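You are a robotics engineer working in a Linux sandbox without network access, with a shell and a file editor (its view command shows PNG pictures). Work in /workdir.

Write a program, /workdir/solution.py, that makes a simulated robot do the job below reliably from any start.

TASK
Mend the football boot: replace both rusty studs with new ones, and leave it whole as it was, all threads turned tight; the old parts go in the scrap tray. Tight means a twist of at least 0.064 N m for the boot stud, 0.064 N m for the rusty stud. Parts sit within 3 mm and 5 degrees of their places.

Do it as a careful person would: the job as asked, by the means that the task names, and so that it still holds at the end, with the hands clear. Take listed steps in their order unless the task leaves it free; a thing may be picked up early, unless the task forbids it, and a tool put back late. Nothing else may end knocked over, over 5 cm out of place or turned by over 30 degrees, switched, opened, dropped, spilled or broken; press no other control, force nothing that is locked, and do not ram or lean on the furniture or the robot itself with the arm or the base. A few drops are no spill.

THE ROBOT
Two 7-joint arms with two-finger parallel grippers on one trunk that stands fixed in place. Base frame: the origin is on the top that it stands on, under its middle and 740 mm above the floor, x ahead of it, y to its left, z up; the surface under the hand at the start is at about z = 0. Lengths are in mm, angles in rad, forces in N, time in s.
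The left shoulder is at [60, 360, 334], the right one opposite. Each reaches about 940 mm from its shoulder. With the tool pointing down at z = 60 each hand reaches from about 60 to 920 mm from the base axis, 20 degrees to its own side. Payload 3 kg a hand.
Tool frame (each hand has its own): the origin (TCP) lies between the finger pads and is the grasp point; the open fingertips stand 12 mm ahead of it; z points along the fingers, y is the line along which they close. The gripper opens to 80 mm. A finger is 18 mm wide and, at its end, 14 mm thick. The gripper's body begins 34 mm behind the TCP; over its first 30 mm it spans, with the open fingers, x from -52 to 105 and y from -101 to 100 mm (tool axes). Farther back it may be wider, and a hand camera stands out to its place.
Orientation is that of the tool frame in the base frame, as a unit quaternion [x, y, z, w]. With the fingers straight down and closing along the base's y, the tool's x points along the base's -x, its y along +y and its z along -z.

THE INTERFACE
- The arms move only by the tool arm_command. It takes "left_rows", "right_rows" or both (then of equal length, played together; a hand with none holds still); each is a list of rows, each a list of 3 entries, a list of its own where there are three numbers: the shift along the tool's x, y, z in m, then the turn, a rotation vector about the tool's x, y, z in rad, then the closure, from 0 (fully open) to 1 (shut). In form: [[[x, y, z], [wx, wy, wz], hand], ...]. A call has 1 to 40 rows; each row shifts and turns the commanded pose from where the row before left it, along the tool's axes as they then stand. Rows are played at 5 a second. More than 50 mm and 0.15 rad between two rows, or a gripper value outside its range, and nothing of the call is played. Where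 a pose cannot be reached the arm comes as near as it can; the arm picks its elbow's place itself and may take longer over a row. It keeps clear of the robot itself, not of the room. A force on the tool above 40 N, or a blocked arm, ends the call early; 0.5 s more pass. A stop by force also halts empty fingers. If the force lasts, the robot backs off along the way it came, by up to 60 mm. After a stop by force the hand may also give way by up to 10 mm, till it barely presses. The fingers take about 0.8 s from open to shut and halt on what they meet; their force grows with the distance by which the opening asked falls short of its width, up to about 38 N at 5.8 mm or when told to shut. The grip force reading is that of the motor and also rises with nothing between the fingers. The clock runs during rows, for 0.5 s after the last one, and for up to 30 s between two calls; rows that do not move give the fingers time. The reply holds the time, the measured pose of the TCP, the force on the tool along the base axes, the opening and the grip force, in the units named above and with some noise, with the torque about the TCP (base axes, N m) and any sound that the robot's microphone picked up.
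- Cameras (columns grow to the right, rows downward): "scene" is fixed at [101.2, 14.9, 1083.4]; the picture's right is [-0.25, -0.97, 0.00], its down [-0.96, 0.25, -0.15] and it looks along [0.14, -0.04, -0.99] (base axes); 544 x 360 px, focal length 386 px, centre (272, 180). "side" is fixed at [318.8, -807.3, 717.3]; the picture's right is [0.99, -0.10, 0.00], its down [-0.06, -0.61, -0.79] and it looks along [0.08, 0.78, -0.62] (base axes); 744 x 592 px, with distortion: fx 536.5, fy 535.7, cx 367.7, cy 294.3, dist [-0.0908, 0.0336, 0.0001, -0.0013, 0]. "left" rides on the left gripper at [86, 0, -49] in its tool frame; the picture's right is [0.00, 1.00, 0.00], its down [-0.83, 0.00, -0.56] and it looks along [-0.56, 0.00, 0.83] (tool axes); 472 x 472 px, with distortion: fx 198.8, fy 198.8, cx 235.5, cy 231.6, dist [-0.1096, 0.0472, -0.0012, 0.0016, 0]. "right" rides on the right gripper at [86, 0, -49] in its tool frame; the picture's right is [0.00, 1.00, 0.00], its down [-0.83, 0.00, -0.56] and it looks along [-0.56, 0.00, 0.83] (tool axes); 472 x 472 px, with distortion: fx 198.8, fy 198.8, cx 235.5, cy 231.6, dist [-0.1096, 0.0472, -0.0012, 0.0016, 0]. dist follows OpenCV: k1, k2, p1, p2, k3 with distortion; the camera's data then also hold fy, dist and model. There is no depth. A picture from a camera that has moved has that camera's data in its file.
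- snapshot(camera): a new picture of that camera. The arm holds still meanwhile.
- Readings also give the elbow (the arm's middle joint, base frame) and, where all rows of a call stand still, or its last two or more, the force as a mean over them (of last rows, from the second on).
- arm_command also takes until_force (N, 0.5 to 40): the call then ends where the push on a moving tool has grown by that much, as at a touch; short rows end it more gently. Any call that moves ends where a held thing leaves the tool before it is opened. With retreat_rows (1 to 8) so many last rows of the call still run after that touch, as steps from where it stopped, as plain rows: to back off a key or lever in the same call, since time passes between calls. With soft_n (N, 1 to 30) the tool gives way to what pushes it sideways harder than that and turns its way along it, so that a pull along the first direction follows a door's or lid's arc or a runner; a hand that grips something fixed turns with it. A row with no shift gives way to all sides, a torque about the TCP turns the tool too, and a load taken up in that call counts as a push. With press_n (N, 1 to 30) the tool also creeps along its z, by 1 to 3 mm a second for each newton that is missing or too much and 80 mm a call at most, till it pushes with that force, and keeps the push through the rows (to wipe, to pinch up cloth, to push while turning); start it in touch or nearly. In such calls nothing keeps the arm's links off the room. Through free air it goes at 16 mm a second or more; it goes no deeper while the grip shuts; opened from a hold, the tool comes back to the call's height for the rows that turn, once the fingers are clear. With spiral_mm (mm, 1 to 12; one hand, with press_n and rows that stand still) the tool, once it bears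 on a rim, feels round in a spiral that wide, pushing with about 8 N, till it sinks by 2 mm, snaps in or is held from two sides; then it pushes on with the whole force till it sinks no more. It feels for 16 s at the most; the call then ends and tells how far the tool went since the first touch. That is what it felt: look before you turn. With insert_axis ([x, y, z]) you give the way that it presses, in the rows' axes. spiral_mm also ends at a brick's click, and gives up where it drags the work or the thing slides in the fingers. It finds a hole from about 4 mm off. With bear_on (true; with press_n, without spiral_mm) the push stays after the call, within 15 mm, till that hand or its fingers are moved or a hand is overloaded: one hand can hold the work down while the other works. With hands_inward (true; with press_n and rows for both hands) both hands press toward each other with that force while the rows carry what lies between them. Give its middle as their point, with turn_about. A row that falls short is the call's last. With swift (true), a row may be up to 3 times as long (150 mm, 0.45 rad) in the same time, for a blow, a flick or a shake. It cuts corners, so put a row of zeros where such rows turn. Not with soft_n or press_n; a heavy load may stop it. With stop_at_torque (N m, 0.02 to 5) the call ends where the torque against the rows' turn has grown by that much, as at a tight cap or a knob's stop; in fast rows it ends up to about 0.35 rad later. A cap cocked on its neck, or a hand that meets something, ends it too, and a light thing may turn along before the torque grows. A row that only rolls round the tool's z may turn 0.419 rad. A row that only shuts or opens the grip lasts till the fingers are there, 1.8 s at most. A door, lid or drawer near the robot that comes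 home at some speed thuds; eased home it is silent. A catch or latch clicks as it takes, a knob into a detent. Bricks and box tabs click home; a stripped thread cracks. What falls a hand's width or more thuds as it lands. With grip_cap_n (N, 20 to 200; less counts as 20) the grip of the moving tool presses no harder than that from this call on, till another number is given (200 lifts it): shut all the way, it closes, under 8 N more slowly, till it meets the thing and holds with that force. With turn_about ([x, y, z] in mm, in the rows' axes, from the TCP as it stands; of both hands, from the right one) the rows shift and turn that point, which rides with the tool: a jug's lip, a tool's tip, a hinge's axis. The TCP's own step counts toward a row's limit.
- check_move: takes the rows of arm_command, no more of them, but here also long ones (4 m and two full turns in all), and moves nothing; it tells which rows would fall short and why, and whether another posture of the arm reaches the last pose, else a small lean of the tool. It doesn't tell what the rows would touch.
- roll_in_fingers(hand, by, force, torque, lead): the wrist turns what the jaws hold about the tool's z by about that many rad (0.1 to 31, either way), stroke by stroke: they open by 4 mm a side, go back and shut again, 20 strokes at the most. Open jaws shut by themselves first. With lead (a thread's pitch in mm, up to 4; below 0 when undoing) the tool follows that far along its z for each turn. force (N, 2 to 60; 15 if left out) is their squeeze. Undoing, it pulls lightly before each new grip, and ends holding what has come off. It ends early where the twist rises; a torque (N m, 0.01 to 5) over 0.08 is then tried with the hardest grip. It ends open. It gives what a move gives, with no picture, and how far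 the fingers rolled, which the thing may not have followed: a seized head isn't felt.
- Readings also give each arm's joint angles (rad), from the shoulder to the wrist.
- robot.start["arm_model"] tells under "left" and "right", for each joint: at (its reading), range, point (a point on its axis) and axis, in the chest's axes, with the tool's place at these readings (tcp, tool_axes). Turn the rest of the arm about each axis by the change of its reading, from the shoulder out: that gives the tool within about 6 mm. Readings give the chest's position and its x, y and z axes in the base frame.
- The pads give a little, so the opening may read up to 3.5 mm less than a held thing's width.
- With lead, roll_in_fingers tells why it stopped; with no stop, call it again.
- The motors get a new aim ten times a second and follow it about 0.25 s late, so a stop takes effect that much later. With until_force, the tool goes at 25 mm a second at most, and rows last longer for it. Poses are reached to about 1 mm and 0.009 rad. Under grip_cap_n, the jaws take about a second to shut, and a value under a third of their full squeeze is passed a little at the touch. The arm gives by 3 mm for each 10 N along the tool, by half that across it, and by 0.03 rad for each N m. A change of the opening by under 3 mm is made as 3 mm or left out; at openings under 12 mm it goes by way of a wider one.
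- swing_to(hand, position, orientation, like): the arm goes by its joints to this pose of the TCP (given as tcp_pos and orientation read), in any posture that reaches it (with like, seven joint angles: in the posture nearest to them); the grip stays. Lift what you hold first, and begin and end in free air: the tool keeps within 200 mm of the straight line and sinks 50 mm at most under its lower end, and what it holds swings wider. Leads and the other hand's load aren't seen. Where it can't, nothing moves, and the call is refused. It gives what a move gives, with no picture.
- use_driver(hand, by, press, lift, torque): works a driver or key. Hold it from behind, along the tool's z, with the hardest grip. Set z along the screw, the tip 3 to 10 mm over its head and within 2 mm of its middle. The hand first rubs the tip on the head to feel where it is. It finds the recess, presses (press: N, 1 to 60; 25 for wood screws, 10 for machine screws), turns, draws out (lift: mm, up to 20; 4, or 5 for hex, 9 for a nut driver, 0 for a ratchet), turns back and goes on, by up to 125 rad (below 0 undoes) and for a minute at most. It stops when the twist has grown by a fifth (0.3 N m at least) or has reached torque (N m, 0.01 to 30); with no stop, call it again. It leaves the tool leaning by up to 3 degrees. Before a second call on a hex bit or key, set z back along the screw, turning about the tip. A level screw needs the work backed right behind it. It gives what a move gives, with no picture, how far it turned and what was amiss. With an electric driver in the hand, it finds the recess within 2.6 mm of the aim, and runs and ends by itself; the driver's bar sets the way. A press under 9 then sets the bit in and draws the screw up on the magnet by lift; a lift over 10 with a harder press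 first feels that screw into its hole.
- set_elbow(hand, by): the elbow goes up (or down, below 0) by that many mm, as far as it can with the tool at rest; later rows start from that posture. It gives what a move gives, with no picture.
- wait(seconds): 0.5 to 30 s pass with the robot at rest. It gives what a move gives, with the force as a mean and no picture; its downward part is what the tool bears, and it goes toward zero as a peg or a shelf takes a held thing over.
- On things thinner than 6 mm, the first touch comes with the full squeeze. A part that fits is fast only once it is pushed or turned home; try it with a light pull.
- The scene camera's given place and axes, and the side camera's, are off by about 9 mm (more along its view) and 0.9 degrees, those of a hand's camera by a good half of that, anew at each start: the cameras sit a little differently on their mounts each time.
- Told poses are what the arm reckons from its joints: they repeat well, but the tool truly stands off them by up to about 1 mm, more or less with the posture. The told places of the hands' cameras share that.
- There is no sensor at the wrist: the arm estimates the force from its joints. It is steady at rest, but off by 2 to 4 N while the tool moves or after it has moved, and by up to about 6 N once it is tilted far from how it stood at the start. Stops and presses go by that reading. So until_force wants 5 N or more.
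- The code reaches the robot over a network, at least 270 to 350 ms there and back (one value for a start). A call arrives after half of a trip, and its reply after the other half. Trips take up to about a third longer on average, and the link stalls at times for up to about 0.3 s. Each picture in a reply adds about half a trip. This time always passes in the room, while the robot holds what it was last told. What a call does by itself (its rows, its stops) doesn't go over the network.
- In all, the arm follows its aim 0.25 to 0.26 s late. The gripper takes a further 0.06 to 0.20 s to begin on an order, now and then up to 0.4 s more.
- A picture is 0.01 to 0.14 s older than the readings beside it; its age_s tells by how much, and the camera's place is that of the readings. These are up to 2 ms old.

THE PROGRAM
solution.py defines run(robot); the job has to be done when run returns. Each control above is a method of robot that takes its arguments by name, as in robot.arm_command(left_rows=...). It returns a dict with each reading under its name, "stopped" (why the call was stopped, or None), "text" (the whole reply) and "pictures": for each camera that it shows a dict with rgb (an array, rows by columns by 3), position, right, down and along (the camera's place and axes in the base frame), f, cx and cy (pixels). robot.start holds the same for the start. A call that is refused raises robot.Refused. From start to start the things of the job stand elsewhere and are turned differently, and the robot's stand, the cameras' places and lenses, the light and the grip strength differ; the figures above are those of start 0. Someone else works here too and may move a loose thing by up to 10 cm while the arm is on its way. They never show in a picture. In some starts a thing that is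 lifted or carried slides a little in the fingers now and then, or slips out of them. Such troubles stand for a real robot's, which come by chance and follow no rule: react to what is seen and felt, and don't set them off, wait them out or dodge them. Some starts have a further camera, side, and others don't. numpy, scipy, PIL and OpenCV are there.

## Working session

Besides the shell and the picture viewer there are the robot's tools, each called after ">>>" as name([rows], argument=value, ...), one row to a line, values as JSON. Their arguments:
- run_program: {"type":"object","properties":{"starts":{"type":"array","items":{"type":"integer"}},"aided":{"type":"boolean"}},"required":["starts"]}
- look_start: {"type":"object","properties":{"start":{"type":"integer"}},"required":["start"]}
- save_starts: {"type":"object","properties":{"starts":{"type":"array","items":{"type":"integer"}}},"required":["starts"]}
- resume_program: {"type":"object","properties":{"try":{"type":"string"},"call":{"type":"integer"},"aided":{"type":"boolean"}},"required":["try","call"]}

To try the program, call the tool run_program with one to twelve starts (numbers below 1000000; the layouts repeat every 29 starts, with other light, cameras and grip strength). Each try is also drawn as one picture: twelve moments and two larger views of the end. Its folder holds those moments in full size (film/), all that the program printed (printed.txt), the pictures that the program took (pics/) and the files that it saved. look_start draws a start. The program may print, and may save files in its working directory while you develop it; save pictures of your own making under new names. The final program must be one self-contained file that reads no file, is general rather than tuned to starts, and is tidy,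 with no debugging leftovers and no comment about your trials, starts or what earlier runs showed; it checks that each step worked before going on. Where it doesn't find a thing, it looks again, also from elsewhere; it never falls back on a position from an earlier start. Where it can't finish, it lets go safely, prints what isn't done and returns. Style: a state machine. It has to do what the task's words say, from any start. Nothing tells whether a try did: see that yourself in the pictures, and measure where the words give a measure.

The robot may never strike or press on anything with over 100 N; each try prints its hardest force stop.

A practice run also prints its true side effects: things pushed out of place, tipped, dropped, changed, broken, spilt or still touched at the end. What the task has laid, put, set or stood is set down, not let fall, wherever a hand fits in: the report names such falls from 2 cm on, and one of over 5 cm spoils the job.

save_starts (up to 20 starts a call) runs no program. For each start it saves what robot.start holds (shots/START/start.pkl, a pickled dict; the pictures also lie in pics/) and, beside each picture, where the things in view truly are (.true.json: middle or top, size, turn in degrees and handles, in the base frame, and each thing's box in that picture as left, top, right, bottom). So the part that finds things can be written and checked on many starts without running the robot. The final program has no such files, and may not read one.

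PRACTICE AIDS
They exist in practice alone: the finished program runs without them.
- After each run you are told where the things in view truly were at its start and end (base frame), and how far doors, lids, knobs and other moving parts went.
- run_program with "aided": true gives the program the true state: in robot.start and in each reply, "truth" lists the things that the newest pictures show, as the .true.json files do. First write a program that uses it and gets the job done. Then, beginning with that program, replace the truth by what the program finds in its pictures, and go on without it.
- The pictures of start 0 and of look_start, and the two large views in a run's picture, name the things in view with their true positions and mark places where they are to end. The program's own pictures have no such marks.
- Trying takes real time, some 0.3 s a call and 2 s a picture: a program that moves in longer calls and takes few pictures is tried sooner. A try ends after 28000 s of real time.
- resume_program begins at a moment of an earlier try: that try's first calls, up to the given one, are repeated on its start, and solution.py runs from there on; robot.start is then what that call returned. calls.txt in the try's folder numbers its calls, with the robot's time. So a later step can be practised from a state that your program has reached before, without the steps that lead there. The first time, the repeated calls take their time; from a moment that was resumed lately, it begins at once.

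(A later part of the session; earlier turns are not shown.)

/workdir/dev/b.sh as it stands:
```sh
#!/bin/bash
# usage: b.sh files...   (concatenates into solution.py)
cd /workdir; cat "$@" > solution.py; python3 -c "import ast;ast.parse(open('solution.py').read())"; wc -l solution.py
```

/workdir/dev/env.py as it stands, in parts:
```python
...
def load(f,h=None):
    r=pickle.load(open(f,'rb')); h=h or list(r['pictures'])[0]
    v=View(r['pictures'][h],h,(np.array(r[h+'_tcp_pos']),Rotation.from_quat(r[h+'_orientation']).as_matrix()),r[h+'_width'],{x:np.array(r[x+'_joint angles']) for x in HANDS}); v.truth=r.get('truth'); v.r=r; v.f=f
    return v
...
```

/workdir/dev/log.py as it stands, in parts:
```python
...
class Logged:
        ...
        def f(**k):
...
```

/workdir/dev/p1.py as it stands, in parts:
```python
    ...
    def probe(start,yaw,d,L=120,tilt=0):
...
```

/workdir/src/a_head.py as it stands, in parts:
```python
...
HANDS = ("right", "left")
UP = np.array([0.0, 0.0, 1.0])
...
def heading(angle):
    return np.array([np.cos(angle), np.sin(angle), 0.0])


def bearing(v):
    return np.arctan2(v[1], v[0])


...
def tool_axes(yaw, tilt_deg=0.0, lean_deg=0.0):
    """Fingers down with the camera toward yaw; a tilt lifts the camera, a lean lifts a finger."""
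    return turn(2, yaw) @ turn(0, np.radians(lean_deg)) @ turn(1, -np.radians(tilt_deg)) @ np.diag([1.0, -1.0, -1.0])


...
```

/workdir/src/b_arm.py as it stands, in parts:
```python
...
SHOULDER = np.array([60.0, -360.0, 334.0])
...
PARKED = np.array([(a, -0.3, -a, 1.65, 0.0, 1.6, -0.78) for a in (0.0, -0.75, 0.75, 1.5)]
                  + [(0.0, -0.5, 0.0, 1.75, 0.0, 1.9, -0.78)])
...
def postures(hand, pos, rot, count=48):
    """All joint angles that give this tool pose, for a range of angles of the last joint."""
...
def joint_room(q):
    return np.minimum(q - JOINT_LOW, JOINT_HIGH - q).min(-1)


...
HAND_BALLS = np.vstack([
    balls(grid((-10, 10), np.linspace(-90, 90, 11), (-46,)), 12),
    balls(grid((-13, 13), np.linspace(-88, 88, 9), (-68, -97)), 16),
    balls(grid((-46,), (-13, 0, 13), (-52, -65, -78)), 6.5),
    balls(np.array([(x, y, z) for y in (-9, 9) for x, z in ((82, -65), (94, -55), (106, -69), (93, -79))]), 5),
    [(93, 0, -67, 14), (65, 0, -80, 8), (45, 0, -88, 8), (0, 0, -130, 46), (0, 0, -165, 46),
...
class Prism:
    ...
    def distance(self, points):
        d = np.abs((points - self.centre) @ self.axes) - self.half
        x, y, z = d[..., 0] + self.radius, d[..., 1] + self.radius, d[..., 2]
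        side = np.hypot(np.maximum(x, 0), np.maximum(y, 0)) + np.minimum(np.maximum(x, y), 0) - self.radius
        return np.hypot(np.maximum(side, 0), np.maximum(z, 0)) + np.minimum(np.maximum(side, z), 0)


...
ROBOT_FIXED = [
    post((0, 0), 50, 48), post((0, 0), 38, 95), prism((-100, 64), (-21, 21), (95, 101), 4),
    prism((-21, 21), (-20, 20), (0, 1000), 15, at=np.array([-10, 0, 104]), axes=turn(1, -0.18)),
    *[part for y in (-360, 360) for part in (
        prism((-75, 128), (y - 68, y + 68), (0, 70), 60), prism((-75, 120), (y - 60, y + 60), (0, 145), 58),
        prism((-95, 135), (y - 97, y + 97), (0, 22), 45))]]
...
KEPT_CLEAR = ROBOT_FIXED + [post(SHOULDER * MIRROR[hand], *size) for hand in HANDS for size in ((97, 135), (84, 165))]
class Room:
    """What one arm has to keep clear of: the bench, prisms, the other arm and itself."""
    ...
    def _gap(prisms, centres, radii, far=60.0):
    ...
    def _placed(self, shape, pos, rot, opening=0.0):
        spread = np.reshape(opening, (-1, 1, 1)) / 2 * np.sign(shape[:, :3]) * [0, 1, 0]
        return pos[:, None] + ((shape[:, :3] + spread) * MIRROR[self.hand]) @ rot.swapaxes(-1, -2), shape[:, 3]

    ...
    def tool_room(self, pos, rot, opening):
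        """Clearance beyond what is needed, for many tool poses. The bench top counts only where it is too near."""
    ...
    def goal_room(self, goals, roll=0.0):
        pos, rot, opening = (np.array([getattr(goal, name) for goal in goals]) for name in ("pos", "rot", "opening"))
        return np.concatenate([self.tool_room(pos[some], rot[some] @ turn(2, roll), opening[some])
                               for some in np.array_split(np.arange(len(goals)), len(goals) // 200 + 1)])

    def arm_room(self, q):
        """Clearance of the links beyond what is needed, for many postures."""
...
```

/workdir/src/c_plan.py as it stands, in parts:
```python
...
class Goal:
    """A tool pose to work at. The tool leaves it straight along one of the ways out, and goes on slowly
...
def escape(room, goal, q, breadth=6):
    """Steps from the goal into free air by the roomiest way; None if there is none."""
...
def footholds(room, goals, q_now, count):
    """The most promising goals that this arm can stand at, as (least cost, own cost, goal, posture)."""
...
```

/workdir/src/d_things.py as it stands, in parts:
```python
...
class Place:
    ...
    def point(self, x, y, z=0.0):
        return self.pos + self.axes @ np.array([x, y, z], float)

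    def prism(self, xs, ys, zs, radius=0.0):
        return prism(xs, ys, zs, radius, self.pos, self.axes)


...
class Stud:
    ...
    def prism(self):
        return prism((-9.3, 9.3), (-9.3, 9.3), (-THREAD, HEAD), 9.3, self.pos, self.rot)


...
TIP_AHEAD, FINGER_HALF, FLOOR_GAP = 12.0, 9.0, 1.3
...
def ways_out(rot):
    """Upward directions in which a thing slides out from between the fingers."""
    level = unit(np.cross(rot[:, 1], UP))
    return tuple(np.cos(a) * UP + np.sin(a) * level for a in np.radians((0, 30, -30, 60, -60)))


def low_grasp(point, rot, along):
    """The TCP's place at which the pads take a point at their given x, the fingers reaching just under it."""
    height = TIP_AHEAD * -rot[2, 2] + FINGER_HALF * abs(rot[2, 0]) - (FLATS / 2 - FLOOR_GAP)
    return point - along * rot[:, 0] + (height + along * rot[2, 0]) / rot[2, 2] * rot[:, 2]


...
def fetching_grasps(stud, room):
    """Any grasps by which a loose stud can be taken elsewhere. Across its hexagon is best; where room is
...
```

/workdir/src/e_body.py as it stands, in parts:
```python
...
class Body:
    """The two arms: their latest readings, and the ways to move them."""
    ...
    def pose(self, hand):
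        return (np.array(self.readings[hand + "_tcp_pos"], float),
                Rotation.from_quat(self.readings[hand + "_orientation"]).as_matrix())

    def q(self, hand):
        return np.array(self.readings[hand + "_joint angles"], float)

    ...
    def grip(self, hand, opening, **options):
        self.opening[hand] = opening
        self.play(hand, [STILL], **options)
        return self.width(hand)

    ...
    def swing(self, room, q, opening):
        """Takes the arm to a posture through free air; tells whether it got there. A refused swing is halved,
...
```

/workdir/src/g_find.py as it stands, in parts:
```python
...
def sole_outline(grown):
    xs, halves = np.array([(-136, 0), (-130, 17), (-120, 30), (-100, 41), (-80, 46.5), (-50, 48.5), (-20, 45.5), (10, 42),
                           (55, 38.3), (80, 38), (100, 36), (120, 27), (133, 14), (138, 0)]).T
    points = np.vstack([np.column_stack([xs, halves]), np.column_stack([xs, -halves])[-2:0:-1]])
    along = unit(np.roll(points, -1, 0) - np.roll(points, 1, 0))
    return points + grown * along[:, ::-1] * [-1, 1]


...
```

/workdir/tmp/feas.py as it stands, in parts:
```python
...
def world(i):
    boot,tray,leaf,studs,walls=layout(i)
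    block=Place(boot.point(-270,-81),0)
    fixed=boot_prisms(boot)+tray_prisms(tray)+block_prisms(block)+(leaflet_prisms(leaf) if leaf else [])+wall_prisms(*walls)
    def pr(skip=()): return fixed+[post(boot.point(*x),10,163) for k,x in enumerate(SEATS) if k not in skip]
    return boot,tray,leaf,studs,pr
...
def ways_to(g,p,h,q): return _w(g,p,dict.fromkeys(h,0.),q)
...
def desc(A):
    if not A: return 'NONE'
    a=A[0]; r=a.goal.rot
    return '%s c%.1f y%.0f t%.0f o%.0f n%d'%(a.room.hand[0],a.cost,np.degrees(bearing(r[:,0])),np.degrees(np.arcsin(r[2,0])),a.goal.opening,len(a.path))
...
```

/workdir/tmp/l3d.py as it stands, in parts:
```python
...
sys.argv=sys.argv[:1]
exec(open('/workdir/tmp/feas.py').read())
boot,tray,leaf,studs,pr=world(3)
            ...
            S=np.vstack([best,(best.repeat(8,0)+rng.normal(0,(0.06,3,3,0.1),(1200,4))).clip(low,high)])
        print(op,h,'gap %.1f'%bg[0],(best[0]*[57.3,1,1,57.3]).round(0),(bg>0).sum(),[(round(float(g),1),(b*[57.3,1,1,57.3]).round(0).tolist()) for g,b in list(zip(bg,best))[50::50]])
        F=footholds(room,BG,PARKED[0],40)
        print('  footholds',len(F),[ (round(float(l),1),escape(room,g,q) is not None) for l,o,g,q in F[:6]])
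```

```bash
cd /workdir && cat dev/p1.py dev/p2.py dev/p3.py | cut -c1-220; cat tmp/c2.py tmp/c3.py tmp/c4.py | cut -c1-220; grep -h "other arm" runs/034_start30/log.txt | head -1; ls runs/031_start47 runs/032_start47 runs/033_start47 runs/030_start47
```

```text
import re,pickle
def run(robot):
    b=Body(robot); h='right'; out=[]
    room=Room(h,[],PARKED[0])
    b.swing(Room('left',[],b.q('right')),PARKED[0],80)
    def probe(start,yaw,d,L=120,tilt=0):
        R=tool_axes(np.radians(yaw),tilt); d=unit(d); start=np.array(start,float)
        qs=postures(h,start,R,96); qs=qs[joint_room(qs)>0.15]
        if not len(qs): print(start,yaw,'no posture'); return
        up=start+[0,0,200]
        qe,miss=follow(h,qs,start+d*L*0.3,R); qe,miss=follow(h,qe,start+d*L*0.6,R)
        q=qs[np.argmin(0.25*np.abs(qs[:,2])+0.4*qs[:,4]**2+10*np.clip(0.2-joint_room(qe),0,None))]
        for k in range(1,6): q=follow(h,q[None],start+[0,0,40*k+30],R)[0][0]
        pos,rot=tool_pose(h,q)
        try: b.order('swing_to',hand=h,position=pos.tolist(),like=q.tolist(),orientation=Rotation.from_matrix(rot).as_quat().tolist())
        except robot.Refused as e: print(start,yaw,'refused'); return
        pos0,rot0=b.pose(h)
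        rows=[[((start-pos0)@rot0/1000).tolist(),Rotation.from_matrix(rot0.T@R).as_rotvec().tolist(),0.675]]
        rows+=[[(d*L/30@R/1000).tolist(),[0,0,0],0.675]]*30
        t=robot.check_move(right_rows=rows)['text']
        m=re.search(r'row (\d+): ([^;]*); short by ([\d.]+)',t)
        if not m: print(start,yaw,d,'free'); p=start+d*L; n=31; why='free'
        else: n=int(m.group(1)); p=np.array(start)+d*((n-1)*L/30-float(m.group(3))); why=m.group(2)[-22:]
        q=b.q(h)[None]
        for pp in list(np.linspace(pos0,start,8))+list(np.linspace(start,p,8)): q=follow(h,q,pp,R)[0]
        hb,hr=room._placed(HAND_BALLS,p[None],R[None])
        df=np.array([x.distance(hb[0])-hr for x in ROBOT_FIXED]); k=np.unravel_index(df.argmin(),df.shape)
        print(start,yaw,d,n,why,p.round(0),'gap %.0f'%df.min(),int(k[0]),int(k[1]),'arm %.0f'%(room.arm_room(q)[0]+11),'jr %.2f'%joint_room(q)[0])
    for yaw in (180,-120,-90,0):
        for y in (-180,-240,-360):
            probe([380,y,20],yaw,[-1,0,0],240)
    for yaw in (180,-90,90,0):
        probe([170,-100,20],yaw,[0,-1,0],150)

def run(robot):
    robot=Logged(robot); job=Job(robot); job.survey(); body=job.body
    seat=job.seats[5]; h='right'
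    G=top_grasps(seat.pos,13.5)
    for g in G: g.sweep=0.5
    for hh in HANDS:
        A=body.plan(G,job.prisms(seat),[hh]); print(hh,[(round(a.cost,1),round(np.degrees(bearing(a.goal.rot[:,0]))),a.q) for a in A])
    hand,goal=job.go_near(G,[seat],short=2)
    print(hand,goal.pos,np.degrees(bearing(goal.rot[:,0])),body.q(hand))
    for sgn in (1,-1):
        print(robot.check_move(**{hand+'_rows':[[[0,0,0.024],[0,0,0],0.675]]+[[[0,0,0],[0,0,0.1*sgn],0.675]]*20})['text'][:200])
    t=[s for s in true_studs(robot.truth) if norm(s.pos-seat.pos)<8][0]
    steps=body.amend(hand,(t.pos-seat.pos)*[1,1,0]); print(body.feel_along(hand,steps,GENTLE,8))
    for k in range(2):
        print(body.roll(hand,by=-25,lead=-0.4),body.readings['fingers rolled'],body.readings['strokes'],body.q(hand),np.degrees(bearing(body.pose(hand)[1][:,0])))
        body.feel_along(hand, [(steps[-1][0] + 0.5 * UP, body.pose(hand)[1])], GENTLE, 8)

def run(robot):
    robot=Logged(robot); b=Body(robot); h='left'
    def yaw(p):
        robot.snapshot(camera=h); return [t['yaw'] for t in robot.truth if norm(np.array(t.get('centre',[0,0,0]))-p)<12][0]
    for name,p in (('mine',np.array([276.3,-74,143.2])),('orig',np.array([276.3,-18,143.2]))):
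        rot=b.pose(h)[1]; y0=yaw(p)
        a=np.degrees(bearing(rot[:,0])); a=a+((y0-a+30)%60-30); rot=tool_axes(np.radians(a))
        b.grip(h,26); b.glide(h,[(p+60*UP,rot)],BRISK); b.feel_along(h,[(p+13.5*UP,rot)],GENTLE,8)
        out=[y0]
        for f in (2,3,4,5,6,8,10,13,16):
            r=robot.roll_in_fingers(hand=h,by=-1.05,force=f); y=yaw(p); out.append((f,r['fingers rolled'],y,r['stopped']))
            if abs(y-y0)>5: break
        b.readings=r; print(name,out)
        b.grip(h,26); b.glide(h,[(b.pose(h)[0]+46*UP,b.pose(h)[1])],CAREFUL)
exec(open('/workdir/dev/env.py').read())
V=run_views('runs/024_start29'); ims=[]
for v in V:
    n=int(v.f[-7:-4])
    if n in (33,38,42,45,53,60,64,71):
        pos,rot=v.pose
        t=[t for t in v.truth if t['name']=='rusty stud' and norm(np.array(t['centre'])-pos)<30]
        print(n,[(x['centre'],x['yaw'],x['tilt'],x['size']) for x in t],pos,np.degrees(np.arcsin(rot[2,:2])))
        ims.append(crop(v,pos+rot@[0,0,5],40,4))
cv2.imwrite('tmp/o.png',np.vstack([np.hstack(ims[:4]),np.hstack(ims[4:8])]))
exec(open('/workdir/dev/env.py').read())
ims=[]
for d,ns in (('runs/029_start29',(86,90,141,145,115,171,175,61)),('runs/029_start47',None)):
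  V=run_views(d)
  for v in V:
    n=int(v.f[-7:-4]); pos,rot=v.pose
    if ns is None: 
        if n<80: continue
    elif n not in ns: continue
    far=pos[2]>250 or abs(pos[2]-103)<3
    im=cv2.resize(v.picture['rgb'][:,:,::-1][100:372,100:372],(320,320),interpolation=cv2.INTER_CUBIC) if far else crop(v,pos+rot@[0,0,18],40,4)
    cv2.putText(im,str(n),(4,16),0,.6,(0,255,0),2); ims.append(im)
while len(ims)%4: ims.append(ims[0]*0)
cv2.imwrite('tmp/o.png',np.vstack([np.hstack(ims[i:i+4]) for i in range(0,len(ims),4)]))
exec(open('/workdir/dev/env.py').read())
for d,n in (('runs/029_start29',175),('runs/029_start47',169)):
    v=[v for v in run_views(d) if int(v.f[-7:-4])==n][0]
    tray,score=find_tray([v]); print(tray,score,rust_in(v,tray))
    xs, ys = (np.arange(4 - side / 2, side / 2 - 4) for side in TRAY_SIZE)
    points = (tray.pos + grid(xs, ys, (TRAY_FLOOR_Z + 10,)) @ tray.axes.T).reshape(len(xs), len(ys), 3)
    rust = v.sample(v.likeness("brown") * v.unhidden(), v.project(points)) > 0.5
    pieces, count = ndimage.label(ndimage.binary_opening(rust, iterations=3)); print(np.bincount(pieces.ravel())[1:],rust.sum())
    for t in v.truth:
        if t['name']=='rusty stud': print(v.sample(v.colour,v.project(np.array([t['centre']])+rings(4,(3,3)))).round(2).tolist())
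[62] t477 arm_c r 36 {'until_force': 15} -> [174.0, 156.9, 247.5] w 15.1 F [-1.7, -1.0, -2.3]  right hand out of reach, approached as far as the arm can: row 24 (row 24: the arm would meet the other arm; short by 4.0 mm and 0.0 rad)
runs/030_start47:
calls.txt
film
film.png
log.txt
pics
printed.txt
s006.pkl
s008.pkl
s010.pkl
s017.pkl
s020.pkl
s022.pkl
s024.pkl
s026.pkl
solution.py

runs/031_start47:
calls.txt
film
film.png
log.txt
pics
printed.txt
s001.pkl
s008.pkl
s010.pkl
s012.pkl
s014.pkl
s016.pkl
s018.pkl
s020.pkl
s022.pkl
s024.pkl
s026.pkl
s028.pkl
s030.pkl
s032.pkl
s035.pkl
s042.pkl
s044.pkl
s046.pkl
s048.pkl
s050.pkl
s052.pkl
s054.pkl
s056.pkl
s058.pkl
s060.pkl
s062.pkl
s064.pkl
solution.py

runs/032_start47:
calls.txt
film
film.png
log.txt
pics
printed.txt
s003.pkl
s006.pkl
s009.pkl
s012.pkl
s014.pkl
s016.pkl
s022.pkl
s024.pkl
s026.pkl
s028.pkl
s030.pkl
s032.pkl
s034.pkl
s036.pkl
s038.pkl
s040.pkl
s042.pkl
s044.pkl
s046.pkl
s048.pkl
s058.pkl
s060.pkl
s062.pkl
s064.pkl
s073.pkl
s075.pkl
s077.pkl
s079.pkl
s088.pkl
s090.pkl
s092.pkl
solution.py

runs/033_start47:
calls.txt
film
film.png
log.txt
pics
printed.txt
s001.pkl
s006.pkl
s009.pkl
s014.pkl
solution.py
```

```bash
cd /workdir && cat > dev/p4.py <<'E'

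import re,pickle,time
def run(robot):
    b=Body(robot); out=[]
    b.swing(Room('left',[],b.q('right')),PARKED[0],80)
    h='right'; room=Room(h,[],PARKED[0]); b.swing(room,PARKED[0],80)
    b.grip(h,30)
    rng=np.random.default_rng(1); t0=time.time()
    pos0,rot0=b.pose(h)
    while len(out)<400 and time.time()-t0<900:
        p=SHOULDER*[1,1,0]+rng.uniform(140,230)*heading(np.radians(rng.uniform(-10,90)))+UP*rng.uniform(5,10)
        R=tool_axes(rng.uniform(-np.pi,np.pi),rng.uniform(-40,50))
        hb,hr=room._placed(HAND_BALLS,p[None],R[None])
        fixed=room._gap(ROBOT_FIXED,hb,hr)[0]; kept=room._gap(KEPT_CLEAR,hb,hr)[0]
        if fixed<5 or kept>16: continue
        qs=postures(h,p,R,96); qs=qs[joint_room(qs)>0.06]
        if not len(qs): continue
        ar=room.arm_room(qs).max()
        if ar<-5: continue
        rows=[[((p-pos0)@rot0/1000).tolist(),Rotation.from_matrix(rot0.T@R).as_rotvec().tolist(),0.625]]
        t=robot.check_move(right_rows=rows)['text']
        out.append((p,R,fixed,kept,ar,t))
    pickle.dump(out,open('probe.pkl','wb')); print(len(out),time.time()-t0)
    for o in out[:6]: print(o[2:5],o[5][:400])
E
dev/b.sh src/[a-y]_*.py dev/p4.py
```

```text
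1719 solution.py
```

>>> run_program(starts=[0], aided=true)

```text
start 0: the program ran to its end; ended at 133 s after 403 calls; force stops 0; side effects: none; picture: runs/038_start0/film.png
truly, at the start (base frame, mm): boot stud middle [266.0, 108.0, 150.0], turned -90.0 degrees; boot stud middle [307.0, -391.0, 8.0], turned -118.0 degrees; boot stud middle [276.0, -18.0, 150.0], turned -90.0 degrees; boot stud middle [215.0, -18.0, 150.0], turned -90.0 degrees; boot stud middle [339.0, -352.0, 8.0], turned -144.0 degrees; boot stud middle [216.0, -74.0, 150.0], turned -90.0 degrees; rusty stud middle [226.0, 108.0, 150.0], turned -90.0 degrees; rusty stud middle [276.0, -74.0, 150.0], turned -90.0 degrees; scrap top [201.0, 206.0, 4.0], turned -167.0 degrees; leaflet middle [651.0, -12.0, 133.0], turned -90.0 degrees
truly, at the end (base frame, mm): boot stud middle [266.0, 108.0, 150.0], turned -90.0 degrees; boot stud middle [307.0, -391.0, 8.0], turned -118.0 degrees; boot stud middle [276.0, -18.0, 150.0], turned -90.0 degrees; boot stud middle [215.0, -18.0, 150.0], turned -90.0 degrees; boot stud middle [339.0, -352.0, 8.0], turned -144.0 degrees; boot stud middle [216.0, -74.0, 150.0], turned -90.0 degrees; rusty stud middle [226.0, 108.0, 150.0], turned -90.0 degrees; rusty stud middle [276.0, -74.0, 150.0], turned -90.0 degrees; scrap top [201.0, 206.0, 4.0], turned -167.0 degrees
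400 153.088965177536
(np.float64(16.178925049814485), np.float64(-9.82774796870109), np.float64(37.073025484446475)) right hand would fall short: row 1 (row 1: joint 2, 4 at its end (1 is at the shoulder); short by 353.0 mm and 0.489 rad; no clear posture reaches the last pose from here; it does with the tool turned by [-0.244, 0.087, -0.052] rad about the base axes)
(np.float64(17.498315207036107), np.float64(-11.44664639955856), np.float64(34.62321471953844)) right hand would fall short: row 1 (row 1: the arm would meet the robot's body; short by 158.0 mm and 0.524 rad; no clear posture reaches the last pose from here; it does with the tool turned by [-0.035, 0.244, 0.07] rad about the base axes)
(np.float64(7.148288974478675), np.float64(-19.706208191199977), np.float64(46.0)) right hand would fall short: row 1 (row 1: the arm would meet the robot's body; short by 39.0 mm and 0.122 rad; no clear posture reaches the last pose from here; it does with the tool turned by [-0.122, 0.332, 0.384] rad about the base axes)
(np.float64(6.848512099423331), np.float64(-21.16094039341705), np.float64(-4.766872229690918)) right hand would fall short: row 1 (row 1: the arm would meet the robot's body; short by 250.0 mm and 0.262 rad; no clear posture reaches the last pose from here; it does with the tool turned by [-0.367, 0.349, -0.105] rad about the base axes)
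(np.float64(21.785719670597985), np.float64(0.24453087539159668), np.float64(15.483331126524789)) right hand would fall short: row 1 (row 1: the arm would meet the robot's body; short by 242.0 mm and 0.977 rad; no clear posture reaches the last pose from here; it does with the tool turned by [-0.227, 0.14, 0.0] rad about the base axes)
(np.float64(27.119356154307), np.float64(4.740478505169463), np.float64(46.0)) right hand would fall short: row 1 (row 1: joint 2, 4 at its end (1 is at the shoulder); short by 292.0 mm and 0.559 rad; another posture of the arm reaches the last pose)
```

```bash
cd /workdir && export OMP_NUM_THREADS=1; cat > tmp/k1.py <<'E'
exec(open('/workdir/dev/env.py').read())
D=pickle.load(open('runs/038_start0/probe.pkl','rb'))
ok=np.array(['no clear posture' not in d[5] for d in D]); fixed=np.array([d[2] for d in D]); kept=np.array([d[3] for d in D]); ar=np.array([d[4] for d in D])
print(ok.mean())
for name,v in (('fixed',fixed),('kept',kept)):
    for lo in range(-25,45,5):
        m=(v>=lo)&(v<lo+5)&(ar>10)
        if m.any(): print(name,lo,m.sum(),ok[m].mean().round(2))
room=Room('right',[],PARKED[0])
im=np.full((900,1500,3),255,np.uint8)
rows=[]
for d,o in zip(D,ok):
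    hb,hr=room._placed(HAND_BALLS,d[0][None],d[1][None]); hb=hb[0]
    g=np.min([p.distance(hb) for p in KEPT_CLEAR],0)-hr; k=g.argmin()
    rel=hb[k]-SHOULDER*[1,1,0]
    rows.append((o,k,np.degrees(bearing(rel)),np.hypot(*rel[:2])-hr[k],rel[2],d[2],d[3],d[4]))
rows=np.array(rows,float)
import collections
print(HAND_BALLS.shape)
for r in sorted(rows.tolist(),key=lambda r:r[6]):
    if (r[0] and r[6]<3) or (not r[0] and r[6]>4 and r[7]>10): print(np.round(r).astype(int),HAND_BALLS[int(r[1])].round())
E
python3 tmp/k1.py
```

```text
0.3725
fixed 5 42 0.12
fixed 10 47 0.15
fixed 15 68 0.13
fixed 20 66 0.3
fixed 25 48 0.54
fixed 30 40 0.68
fixed 35 34 0.76
fixed 40 23 0.87
kept -25 23 0.0
kept -20 28 0.0
kept -15 41 0.0
kept -10 40 0.0
kept -5 53 0.13
kept 0 48 0.35
kept 5 59 0.86
kept 10 49 1.0
kept 15 19 1.0
(83, 4)
[ 1 39 -2 92 98 31 -5 16] [-13.  88. -97.  16.]
[  1  57 110  93 104  22  -4  26] [ 13.  88. -97.  16.]
[  1  56 100  94  77  23  -3  40] [ 13.  88. -68.  16.]
[  1  57  73  95 104  23  -2  30] [ 13.  88. -97.  16.]
[ 1 57 88 96 88 19 -1  1] [ 13.  88. -97.  16.]
[  1  39   9  96 103  30  -1  42] [-13.  88. -97.  16.]
[  1  39  21  96 105  27  -1  37] [-13.  88. -97.  16.]
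[  1  82   3  97 115  34   0  38] [   0.   96. -112.   14.]
[  1  82  77  98 116  19   1  39] [   0.   96. -112.   14.]
[ 1 23 -6 98 64 26  1 46] [-13. -88. -97.  16.]
[  1  40 -40  98  75  22   1  46] [ 13. -88. -68.  16.]
[  1  23   7  99 106  32   2  40] [-13. -88. -97.  16.]
[ 1 56 91 99 76 24  2 46] [ 13.  88. -68.  16.]
[  1  10 -45  99  52  18   2  46] [-10.  90. -46.  12.]
[ 1 40 67 99 75 18  2 46] [ 13. -88. -68.  16.]
[  1  41  79 100  90  16   3  37] [ 13. -88. -97.  16.]
[  0  75  56 101 118  40   4  39] [ 93.   0. -67.  14.]
[  0  11  20 102  47  27   5  46] [ 10. -90. -46.  12.]
[  0  73  50 103 125  42   6  41] [106.   9. -69.   5.]
[  0  73  19 103  61  33   6  46] [106.   9. -69.   5.]
[  0  11  45 103  55  24   6  46] [ 10. -90. -46.  12.]
[  0  64   8 103  65  34   6  44] [-46.  13. -52.   6.]
[  0  80 -10 102 144  33   6  27] [   0.  -62. -138.   32.]
[  0  80  21 104 139  29   7  31] [   0.  -62. -138.   32.]
[  0  80  15 103 143  43   7  16] [   0.  -62. -138.   32.]
[  0  58  13 104  65  33   7  39] [-46. -13. -52.   6.]
```

```bash
cd /workdir && export OMP_NUM_THREADS=1; cat > tmp/l3e.py <<'E'
import sys
sys.argv=sys.argv[:1]
exec(open('/workdir/tmp/feas.py').read())
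boot,tray,leaf,studs,pr=world(3)
s=studs[0]; P=pr()+[studs[1].prism()]
def grasp(yaw,tilt,aside,along):
    rot = tool_axes(yaw, tilt)
    endwise = abs(rot[:, 1] @ s.axis)
    op=min(28 + 8 * endwise + 1.7 * abs(aside),80)
    pos = low_grasp(s.pos + 5.5 * s.axis, rot, along - np.clip(FINGER_HALF * rot[2, 0], -4.2, 4.2))
    return Goal(pos+aside*rot[:,1], rot, 0, op, ways_out(rot))
rng=np.random.default_rng(0)
for ma,ml,nr,nh in ((25,2,7,3),(25,2,7,0),(28,4,7,0),(28,4,5,-2)):
    Room.NEEDED['robot']=nr; Room.NEEDED['hand']=nh
    for h in HANDS:
        room=Room(h,P,PARKED[0])
        low,high=np.array((-np.pi,-60,-ma,-ml)),np.array((np.pi,75,ma,ml))
        S=rng.uniform(low,high,(3000,4)); AG=[];AS=[]
        for it in range(6):
            G=[grasp(*x) for x in S]; gaps=room.goal_room(G)
            o=np.argsort(-gaps)[:150]; best=S[o]; bg=gaps[o]; BG=[G[i] for i in o]
            AG+=[g for g,x in zip(G,gaps) if x>0]; AS+=[g for g,x in zip(S,gaps) if x>0]
            S=np.vstack([(best.repeat(8,0)+rng.normal(0,(0.06,2,2,0.7),(1200,4))).clip(low,high)])
        print(ma,ml,nr,nh,h,'gap %.1f'%bg[0],(best[0]*[57.3,1,1,1]).round(0),len(AG),sorted(set(round(x[0]*5.73)*10 for x in AS)))
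        if not AG: continue
        for ip,qq in enumerate(PARKED):
            room=Room(h,P,qq)
            F=footholds(room,AG,PARKED[0],40)
            if F: print('  park',ip,'footholds',len(F),[ (round(float(l),1),round(np.degrees(bearing(g.rot[:,0]))),escape(room,g,q) is not None) for l,o,g,q in sorted(F,key=lambda f:f[0])[:6]])
E
time python3 tmp/l3e.py
```

```text
25 2 7 3 right gap -2.6 [11.  4. 25.  2.] 0 []
25 2 7 3 left gap -2.1 [12.  3. 25.  2.] 0 []
25 2 7 0 right gap 0.8 [12.  3. 25.  2.] 4 [10]
  park 0 footholds 4 [(8.6, 12, False), (8.7, 14, False), (8.8, 12, False), (8.9, 11, False)]
  park 1 footholds 4 [(8.6, 12, False), (8.7, 14, False), (8.8, 12, False), (8.9, 11, False)]
  park 2 footholds 4 [(8.6, 12, False), (8.7, 14, False), (8.8, 12, False), (8.9, 11, False)]
  park 3 footholds 4 [(8.6, 12, False), (8.7, 14, False), (8.8, 12, False), (8.9, 11, False)]
  park 4 footholds 4 [(8.6, 12, False), (8.7, 14, False), (8.8, 12, False), (8.9, 11, False)]
25 2 7 0 left gap 0.7 [13.  3. 25.  2.] 14 [10]
  park 0 footholds 14 [(4.5, 12, False), (4.5, 12, False), (4.5, 10, False), (4.5, 13, False), (4.5, 12, False), (4.5, 9, False)]
  park 2 footholds 14 [(4.5, 12, False), (4.5, 12, False), (4.5, 10, False), (4.5, 13, False), (4.5, 12, False), (4.5, 9, False)]
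  park 3 footholds 14 [(4.5, 12, False), (4.5, 12, False), (4.5, 10, False), (4.5, 13, False), (4.5, 12, False), (4.5, 9, False)]
  park 4 footholds 14 [(4.5, 12, False), (4.5, 12, False), (4.5, 10, False), (4.5, 13, False), (4.5, 12, False), (4.5, 9, False)]
28 4 7 0 right gap 2.4 [14.  2. 28.  4.] 363 [10, 20]
  park 0 footholds 40 [(8.1, 14, False), (8.1, 14, False), (8.1, 14, False), (8.1, 14, False), (8.1, 13, False), (8.2, 13, False)]
  park 1 footholds 40 [(8.1, 14, False), (8.1, 14, False), (8.1, 14, False), (8.1, 14, False), (8.1, 13, False), (8.2, 13, False)]
  park 2 footholds 40 [(8.1, 14, False), (8.1, 14, False), (8.1, 14, False), (8.1, 14, False), (8.1, 13, False), (8.2, 13, False)]
  park 3 footholds 40 [(8.1, 14, False), (8.1, 14, False), (8.1, 14, False), (8.1, 14, False), (8.1, 13, False), (8.2, 13, False)]
  park 4 footholds 40 [(8.1, 14, False), (8.1, 14, False), (8.1, 14, False), (8.1, 14, False), (8.1, 13, False), (8.2, 13, False)]
28 4 7 0 left gap 2.4 [13.  2. 28.  3.] 374 [10, 20]
  park 0 footholds 40 [(4.0, 13, False), (4.0, 13, False), (4.0, 13, False), (4.0, 14, False), (4.0, 14, False), (4.0, 13, False)]
  park 2 footholds 40 [(4.0, 14, False), (4.0, 14, False), (4.0, 13, False), (4.0, 14, False), (4.0, 13, False), (4.0, 13, False)]
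  park 3 footholds 40 [(4.0, 14, False), (4.0, 14, False), (4.0, 13, False), (4.0, 14, False), (4.0, 13, False), (4.0, 13, False)]
  park 4 footholds 40 [(4.0, 13, False), (4.0, 13, False), (4.0, 13, False), (4.0, 14, False), (4.0, 14, False), (4.0, 13, False)]
28 4 5 -2 right gap 3.6 [10.  4. 27.  2.] 164 [10, 20]
  park 0 footholds 40 [(8.0, 14, False), (8.0, 14, False), (8.1, 16, False), (8.1, 12, False), (8.1, 17, False), (8.1, 15, False)]
  park 1 footholds 40 [(8.0, 14, False), (8.0, 14, False), (8.1, 16, False), (8.1, 12, False), (8.1, 17, False), (8.1, 15, False)]
  park 2 footholds 40 [(8.0, 14, False), (8.0, 14, False), (8.1, 16, False), (8.1, 12, False), (8.1, 17, False), (8.1, 15, False)]
  park 3 footholds 40 [(8.0, 14, False), (8.0, 14, False), (8.1, 16, False), (8.1, 12, False), (8.1, 17, False), (8.1, 15, False)]
  park 4 footholds 40 [(8.0, 14, False), (8.0, 14, False), (8.1, 16, False), (8.1, 12, False), (8.1, 17, False), (8.1, 15, False)]
28 4 5 -2 left gap 4.2 [14.  2. 28.  4.] 686 [-160, 10, 20, 70]
  park 0 footholds 40 [(3.5, 14, False), (3.5, 14, False), (3.5, 14, False), (3.5, 14, False), (3.6, 13, False), (3.6, 14, False)]
  park 1 footholds 31 [(5.6, 13, False), (5.6, 13, False), (5.6, 15, False), (5.7, 15, False), (5.7, 13, False), (5.7, 13, False)]
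  park 2 footholds 40 [(3.5, 14, False), (3.5, 14, False), (3.5, 14, False), (3.5, 14, False), (3.6, 13, False), (3.6, 14, False)]
  park 3 footholds 40 [(3.5, 14, False), (3.5, 14, False), (3.5, 14, False), (3.5, 14, False), (3.6, 13, False), (3.6, 14, False)]
  park 4 footholds 40 [(3.5, 14, False), (3.5, 14, False), (3.5, 14, False), (3.5, 14, False), (3.6, 13, False), (3.6, 14, False)]
real	0m23.341s
user	0m21.534s
sys	0m1.791s
```

```bash
cd /workdir && export OMP_NUM_THREADS=1; cat > tmp/l3f.py <<'E'
import sys
sys.argv=sys.argv[:1]
exec(open('/workdir/tmp/feas.py').read())
boot,tray,leaf,studs,pr=world(3)
s=studs[0]; P=pr()+[studs[1].prism()]
def grasp(yaw,tilt,aside,along):
    rot = tool_axes(yaw, tilt)
    endwise = abs(rot[:, 1] @ s.axis)
    op=min(28 + 8 * endwise + 1.7 * abs(aside),80)
    pos = low_grasp(s.pos + 5.5 * s.axis, rot, along - np.clip(FINGER_HALF * rot[2, 0], -4.2, 4.2))
    return Goal(pos+aside*rot[:,1], rot, 0, op, ways_out(rot))
g=grasp(np.radians(13),2,28,3); room=Room('left',P,PARKED[0]); print(g.pos,g.opening)
for dz in range(0,130,12):
    hb,hr=room._placed(HAND_BALLS,(g.pos+dz*UP)[None],g.rot[None]); hb=hb[0]
    a=np.array([p.distance(hb)-hr for p in P]); b=np.array([p.distance(hb)-hr for p in KEPT_CLEAR])
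    ia=np.unravel_index(a.argmin(),a.shape); ib=np.unravel_index(b.argmin(),b.shape)
    print(dz,'boot %.1f'%a.min(),ia[0],HAND_BALLS[ia[1]],'foot %.1f'%b.min(),ib[0],HAND_BALLS[ib[1]])
im=np.full((900,900,3),255,np.uint8); S=2.5
def px(p): return (int((p[0]-20)*S),int(900-(p[1]+440)*S))
for dz,c in ((0,(0,0,255)),):
    hb,hr=room._placed(HAND_BALLS,g.pos[None],g.rot[None])
    for p,r in zip(hb[0],hr): cv2.circle(im,px(p),int(r*S),(0,0,255) if p[2]>110 else (255,0,0),1)
for p in sole_outline(0): cv2.circle(im,px(boot.point(*p)),3,(0,0,0),-1)
cv2.circle(im,px((60,-360)),int(97*S),(0,128,0),1); cv2.circle(im,px(s.middle),20,(0,0,0),-1)
cv2.imwrite('tmp/o.png',im)
E
python3 tmp/l3f.py
```

```text
[ 188.57 -259.53   13.61] 80
0 boot 1.0 1 [ 13.  66. -97.  16.] foot 10.4 10 [-46.  -13.  -78.    6.5]
12 boot -2.3 0 [ 93.   9. -79.   5.] foot 10.4 10 [-46.  -13.  -78.    6.5]
24 boot -5.9 0 [ 82.   9. -65.   5.] foot 10.4 10 [-46.  -13.  -78.    6.5]
36 boot -5.9 0 [ 82.   9. -65.   5.] foot 10.4 10 [-46.  -13.  -78.    6.5]
48 boot -5.9 0 [ 82.   9. -65.   5.] foot 10.6 10 [-46.  -13.  -78.    6.5]
60 boot -1.5 0 [ 94.   9. -55.   5.] foot 10.9 10 [-46.  -13.  -65.    6.5]
72 boot 2.7 0 [ 94.   9. -55.   5.] foot 11.2 10 [-46.  -13.  -52.    6.5]
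84 boot 7.0 1 [ 10.  72. -46.  12.] foot 15.4 10 [-46.  -13.  -52.    6.5]
96 boot 13.9 1 [ 10.  72. -46.  12.] foot 24.1 10 [-46.  -13.  -52.    6.5]
108 boot 16.4 19 [ 10.  72. -46.  12.] foot 25.0 11 [-46.  -13.  -52.    6.5]
120 boot 20.7 19 [ 10.  72. -46.  12.] foot 29.6 11 [-46.  -13.  -52.    6.5]
```

View /workdir/tmp/o.png

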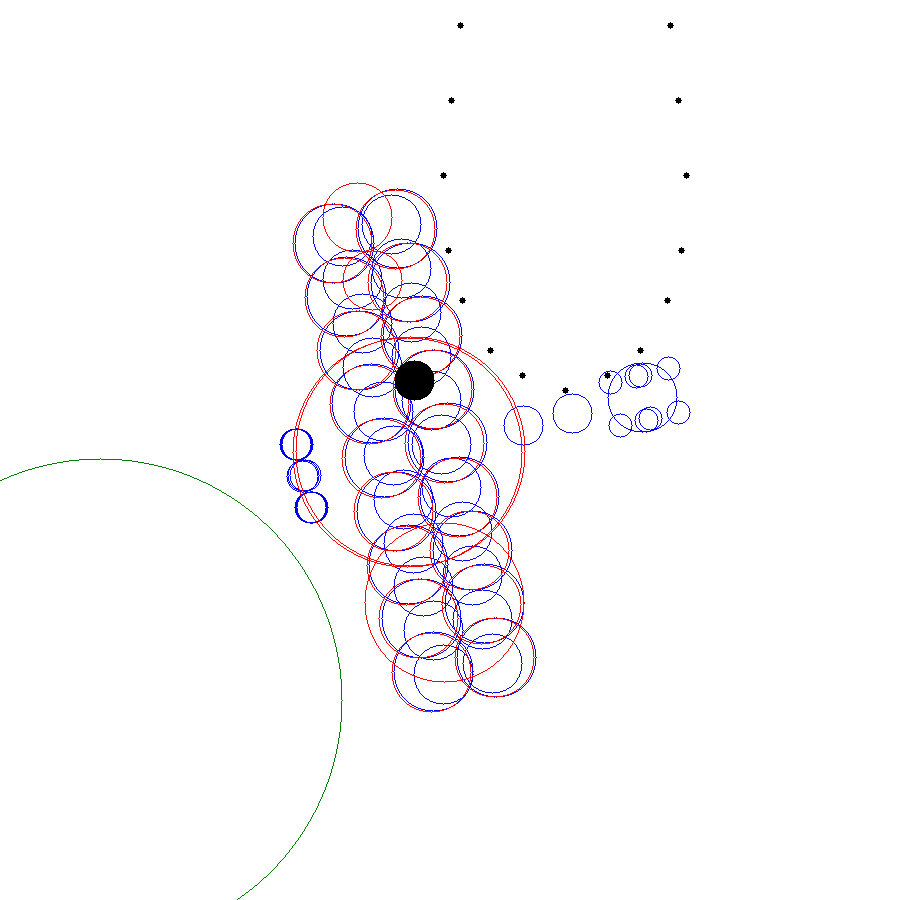

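```bash
cd /workdir && export OMP_NUM_THREADS=1; cat > tmp/l3g.py <<'E'
import sys
sys.argv=sys.argv[:1]
exec(open('/workdir/tmp/feas.py').read())
boot,tray,leaf,studs,pr=world(3)
s=studs[0]; P=pr()+[studs[1].prism()]
def grasp(yaw,tilt,aside,along,lean):
    rot = tool_axes(yaw, tilt, lean)
    endwise = abs(rot[:, 1] @ s.axis)
    op=min(28 + 8 * endwise + 1.7 * abs(aside),80)
    pos = low_grasp(s.pos + 5.5 * s.axis, tool_axes(yaw,tilt), along - np.clip(FINGER_HALF * rot[2, 0], -4.2, 4.2))
    return Goal(pos+aside*rot[:,1]*[1,1,0]+UP*abs(rot[2,1])*(op/2+14), rot, 0, op, ways_out(rot))
rng=np.random.default_rng(0)
Room.NEEDED['robot']=7; Room.NEEDED['hand']=0
for ma,ml,le in ((28,4,0),(28,7,0),(28,4,4),(28,7,4)):
  for h in HANDS:
    for y0 in (0.2,np.pi+0.3,1.2,2.5,-1.7):
        room=Room(h,P,PARKED[0])
        low,high=np.array((y0-.5,-60,-ma,-ml,-le)),np.array((y0+.5,75,ma,ml,le))
        S=rng.uniform(low,high,(600,5))
        for it in range(7):
            G=[grasp(*x) for x in S]
            pos=np.array([g.pos for g in G]); rot=np.array([g.rot for g in G]); op=np.array([g.opening for g in G])
            gaps=np.min([room.tool_room(pos+dz*UP,rot,op) for dz in (0,12,24)],0)
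            o=np.argsort(-gaps)[:30]; best=S[o]; bg=gaps[o]
            S=np.vstack([best,(best.repeat(10,0)+rng.normal(0,np.array((0.1,4,4,1.5,1.5))*0.75**it,(300,5))).clip(low,high)])
        if bg[0]>-5: print(ma,ml,le,h,'gap %.1f'%bg[0],(best[0]*[57.3,1,1,1,1]).round(0))
E
time python3 tmp/l3g.py
```

```text
28 4 0 right gap -1.3 [ 9.  7. 28. -0.  0.]
28 4 0 right gap -4.3 [200. -16.  28.  -3.   0.]
28 4 0 right gap -3.9 [ 72.   9. -28.   4.   0.]
28 4 0 right gap -3.8 [133.  59.  17.   4.   0.]
28 4 0 left gap -1.4 [ 9.  4. 28.  3.  0.]
28 4 0 left gap -3.7 [199. -18.  28.  -4.   0.]
28 4 0 left gap -3.8 [ 72.  10. -28.   3.   0.]
28 4 0 left gap -3.9 [134.  59.  17.   4.   0.]
28 7 0 right gap -0.9 [ 8.  2. 28.  7.  0.]
28 7 0 right gap -3.3 [199. -13.  28.  -7.   0.]
28 7 0 right gap -3.8 [ 72.   6. -28.   7.   0.]
28 7 0 right gap -2.0 [135.  57.  14.   7.   0.]
28 7 0 left gap -0.9 [ 8.  2. 28.  6.  0.]
28 7 0 left gap -2.7 [198. -15.  28.  -7.   0.]
28 7 0 left gap -3.7 [ 72.   7. -28.   6.   0.]
28 7 0 left gap -2.0 [136.  57.  14.   7.   0.]
28 4 4 right gap -0.3 [12.  4. 28.  1.  4.]
28 4 4 right gap -3.2 [200. -17.  28.  -4.   4.]
28 4 4 right gap -3.0 [ 70.   8. -28.   4.  -4.]
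28 4 4 right gap -3.1 [133.  59.  19.   4.  -2.]
28 4 4 left gap -0.3 [12.  8. 28. -4.  4.]
28 4 4 left gap -3.3 [199. -18.  28.  -4.   4.]
28 4 4 left gap -3.3 [ 70.  10. -28.   1.  -4.]
28 4 4 left gap -2.6 [132.  59.  21.   4.  -2.]
28 7 4 right gap -0.3 [11.  3. 27.  3.  4.]
28 7 4 right gap -3.8 [199. -14.  28.  -6.  -1.]
28 7 4 right gap -3.3 [ 70.   8. -26.   4.  -4.]
28 7 4 right gap -1.9 [136.  58.  16.   7.  -1.]
28 7 4 left gap -0.5 [10.  2. 28.  6.  2.]
28 7 4 left gap -3.1 [199. -18.  28.  -3.   3.]
28 7 4 left gap -3.1 [ 70.   6. -27.   7.  -4.]
28 7 4 left gap -1.9 [135.  57.  16.   7.  -1.]
real	0m46.004s
user	0m45.269s
sys	0m0.728s
```

```bash
cd /workdir && export OMP_NUM_THREADS=1; cat > tmp/l3h.py <<'E'
import sys
sys.argv=sys.argv[:1]
exec(open('/workdir/tmp/feas.py').read())
boot,tray,leaf,studs,pr=world(3)
s=studs[0]; P=pr()+[studs[1].prism()]
def grasp(yaw,tilt,aside,along,up):
    rot = tool_axes(yaw, tilt)
    endwise = abs(rot[:, 1] @ s.axis)
    op=min(28 + 8 * endwise + 1.7 * abs(aside),80)
    pos = low_grasp(s.pos + 5.5 * s.axis, tool_axes(yaw,tilt), along - np.clip(FINGER_HALF * rot[2, 0], -4.2, 4.2))
    return Goal(pos+aside*rot[:,1]*[1,1,0]+UP*up, rot, 0, op, ways_out(rot))
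rng=np.random.default_rng(0)
Room.NEEDED['robot']=7; Room.NEEDED['hand']=0
for ma,ml,le in ((28,4,0),(28,4,3),(28,4,6),(28,7,6)):
  for h in HANDS:
    for y0 in (2.4,):
        room=Room(h,P,PARKED[0])
        low,high=np.array((y0-.5,30,-ma,-ml,0)),np.array((y0+.5,85,ma,ml,le))
        S=rng.uniform(low,high,(600,5))
        for it in range(7):
            G=[grasp(*x) for x in S]
            pos=np.array([g.pos for g in G]); rot=np.array([g.rot for g in G]); op=np.array([g.opening for g in G])
            gaps=np.min([room.tool_room(pos+dz*UP,rot,op) for dz in (0,)],0)
            o=np.argsort(-gaps)[:30]; best=S[o]; bg=gaps[o]
            S=np.vstack([best,(best.repeat(10,0)+rng.normal(0,np.array((0.1,4,4,1.5,1.5))*0.75**it,(300,5))).clip(low,high)])
        print(ma,ml,le,h,'gap %.1f'%bg[0],(best[0]*[57.3,1,1,1,1]).round(0))
        g=grasp(*best[0])
        hb,hr=room._placed(HAND_BALLS,(g.pos)[None],g.rot[None]); hb=hb[0]
        a=np.array([p.distance(hb)-hr for p in P]); b=np.array([p.distance(hb)-hr for p in KEPT_CLEAR])
        ia=np.unravel_index(a.argmin(),a.shape); ib=np.unravel_index(b.argmin(),b.shape)
        print('    boot %.1f'%a.min(),ia[0],HAND_BALLS[ia[1]],'foot %.1f'%b.min(),ib[0],HAND_BALLS[ib[1]],'bench %.1f'%(hb[:,2]-hr).min(), 'postures',len(postures(h,g.pos,g.rot)), room.arm_room(postures(h,g.pos,g.rot)).max() if len(postures(h,g.pos,g.rot)) else None)
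E
time python3 tmp/l3h.py
```

```text
28 4 0 right gap -2.3 [152.  58. -18.   4.   0.]
    boot -1.9 2 [ 13.  88. -97.  16.] foot 5.1 10 [ 10. -90. -46.  12.] bench -2.3 postures 30 41.3681158783028
28 4 0 left gap -2.5 [151.  57. -15.   4.   0.]
    boot -2.5 18 [ 13. -88. -68.  16.] foot 4.8 10 [ 10.  90. -46.  12.] bench -1.7 postures 8 19.54222311835038
28 4 3 right gap -1.1 [152.  59. -19.   4.   3.]
    boot -0.8 2 [ 13.  88. -97.  16.] foot 5.9 10 [ 10. -90. -46.  12.] bench -1.1 postures 30 40.437442249289134
28 4 3 left gap -1.4 [154.  59. -28.   4.   3.]
    boot -1.4 2 [ 13. -88. -97.  16.] foot 5.6 10 [ 10.  90. -46.  12.] bench -1.2 postures 11 24.3485814660189
28 4 6 right gap -0.1 [153.  61. -20.   4.   6.]
    boot 0.1 2 [ 13.  88. -97.  16.] foot 8.3 10 [ 10. -90. -46.  12.] bench -0.1 postures 30 38.60805199697428
28 4 6 left gap -0.1 [153.  61. -21.   4.   6.]
    boot 0.5 2 [ 13. -88. -97.  16.] foot 7.1 10 [ 10.  90. -46.  12.] bench -0.1 postures 11 26.913153306215023
28 7 6 right gap 3.9 [153.  59. -23.   7.   5.]
    boot 4.0 2 [ 13.  88. -68.  16.] foot 10.9 10 [ 10. -90. -46.  12.] bench 0.6 postures 30 41.56605231807522
28 7 6 left gap 3.7 [153.  60. -25.   6.   6.]
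    boot 3.7 2 [ 13. -88. -97.  16.] foot 11.0 10 [ 10.  90. -46.  12.] bench 0.5 postures 7 27.944895533160647
real	0m4.659s
user	0m4.532s
sys	0m0.116s
```

```bash
cd /workdir && export OMP_NUM_THREADS=1; cat > tmp/l3i.py <<'E'
import sys
sys.argv=sys.argv[:1]
exec(open('/workdir/tmp/feas.py').read())
boot,tray,leaf,studs,pr=world(3)
s0=studs[0]; P=pr()+[studs[1].prism()]
Room.NEEDED['robot']=8
for dx in (-15,0,15):
  for dy in (-30,-20,-10,10,20,30,40):
    s=Stud(s0.pos+[dx,dy,0],s0.rot)
    A=ways_to([g for h in HANDS for g in fetching_grasps(s,Room(h,P,PARKED[0]))],P,HANDS,Q)
    print(dx,dy,desc(A),flush=True)
E
time python3 tmp/l3i.py
```

```text
-15 -30 NONE
-15 -20 NONE
-15 -10 NONE
-15 10 NONE
-15 20 NONE
-15 30 l c12.9 y-152 t-20 o77 n11
-15 40 l c8.7 y-32 t50 o32 n13
0 -30 l c10.9 y24 t-3 o71 n13
0 -20 NONE
0 -10 NONE
0 10 NONE
0 20 NONE
0 30 NONE
0 40 l c13.9 y-150 t-29 o77 n16
15 -30 l c6.1 y146 t50 o31 n15
15 -20 l c6.5 y142 t52 o40 n15
15 -10 NONE
15 10 NONE
15 20 NONE
15 30 NONE
15 40 NONE
real	1m51.454s
user	1m47.245s
sys	0m4.183s
```

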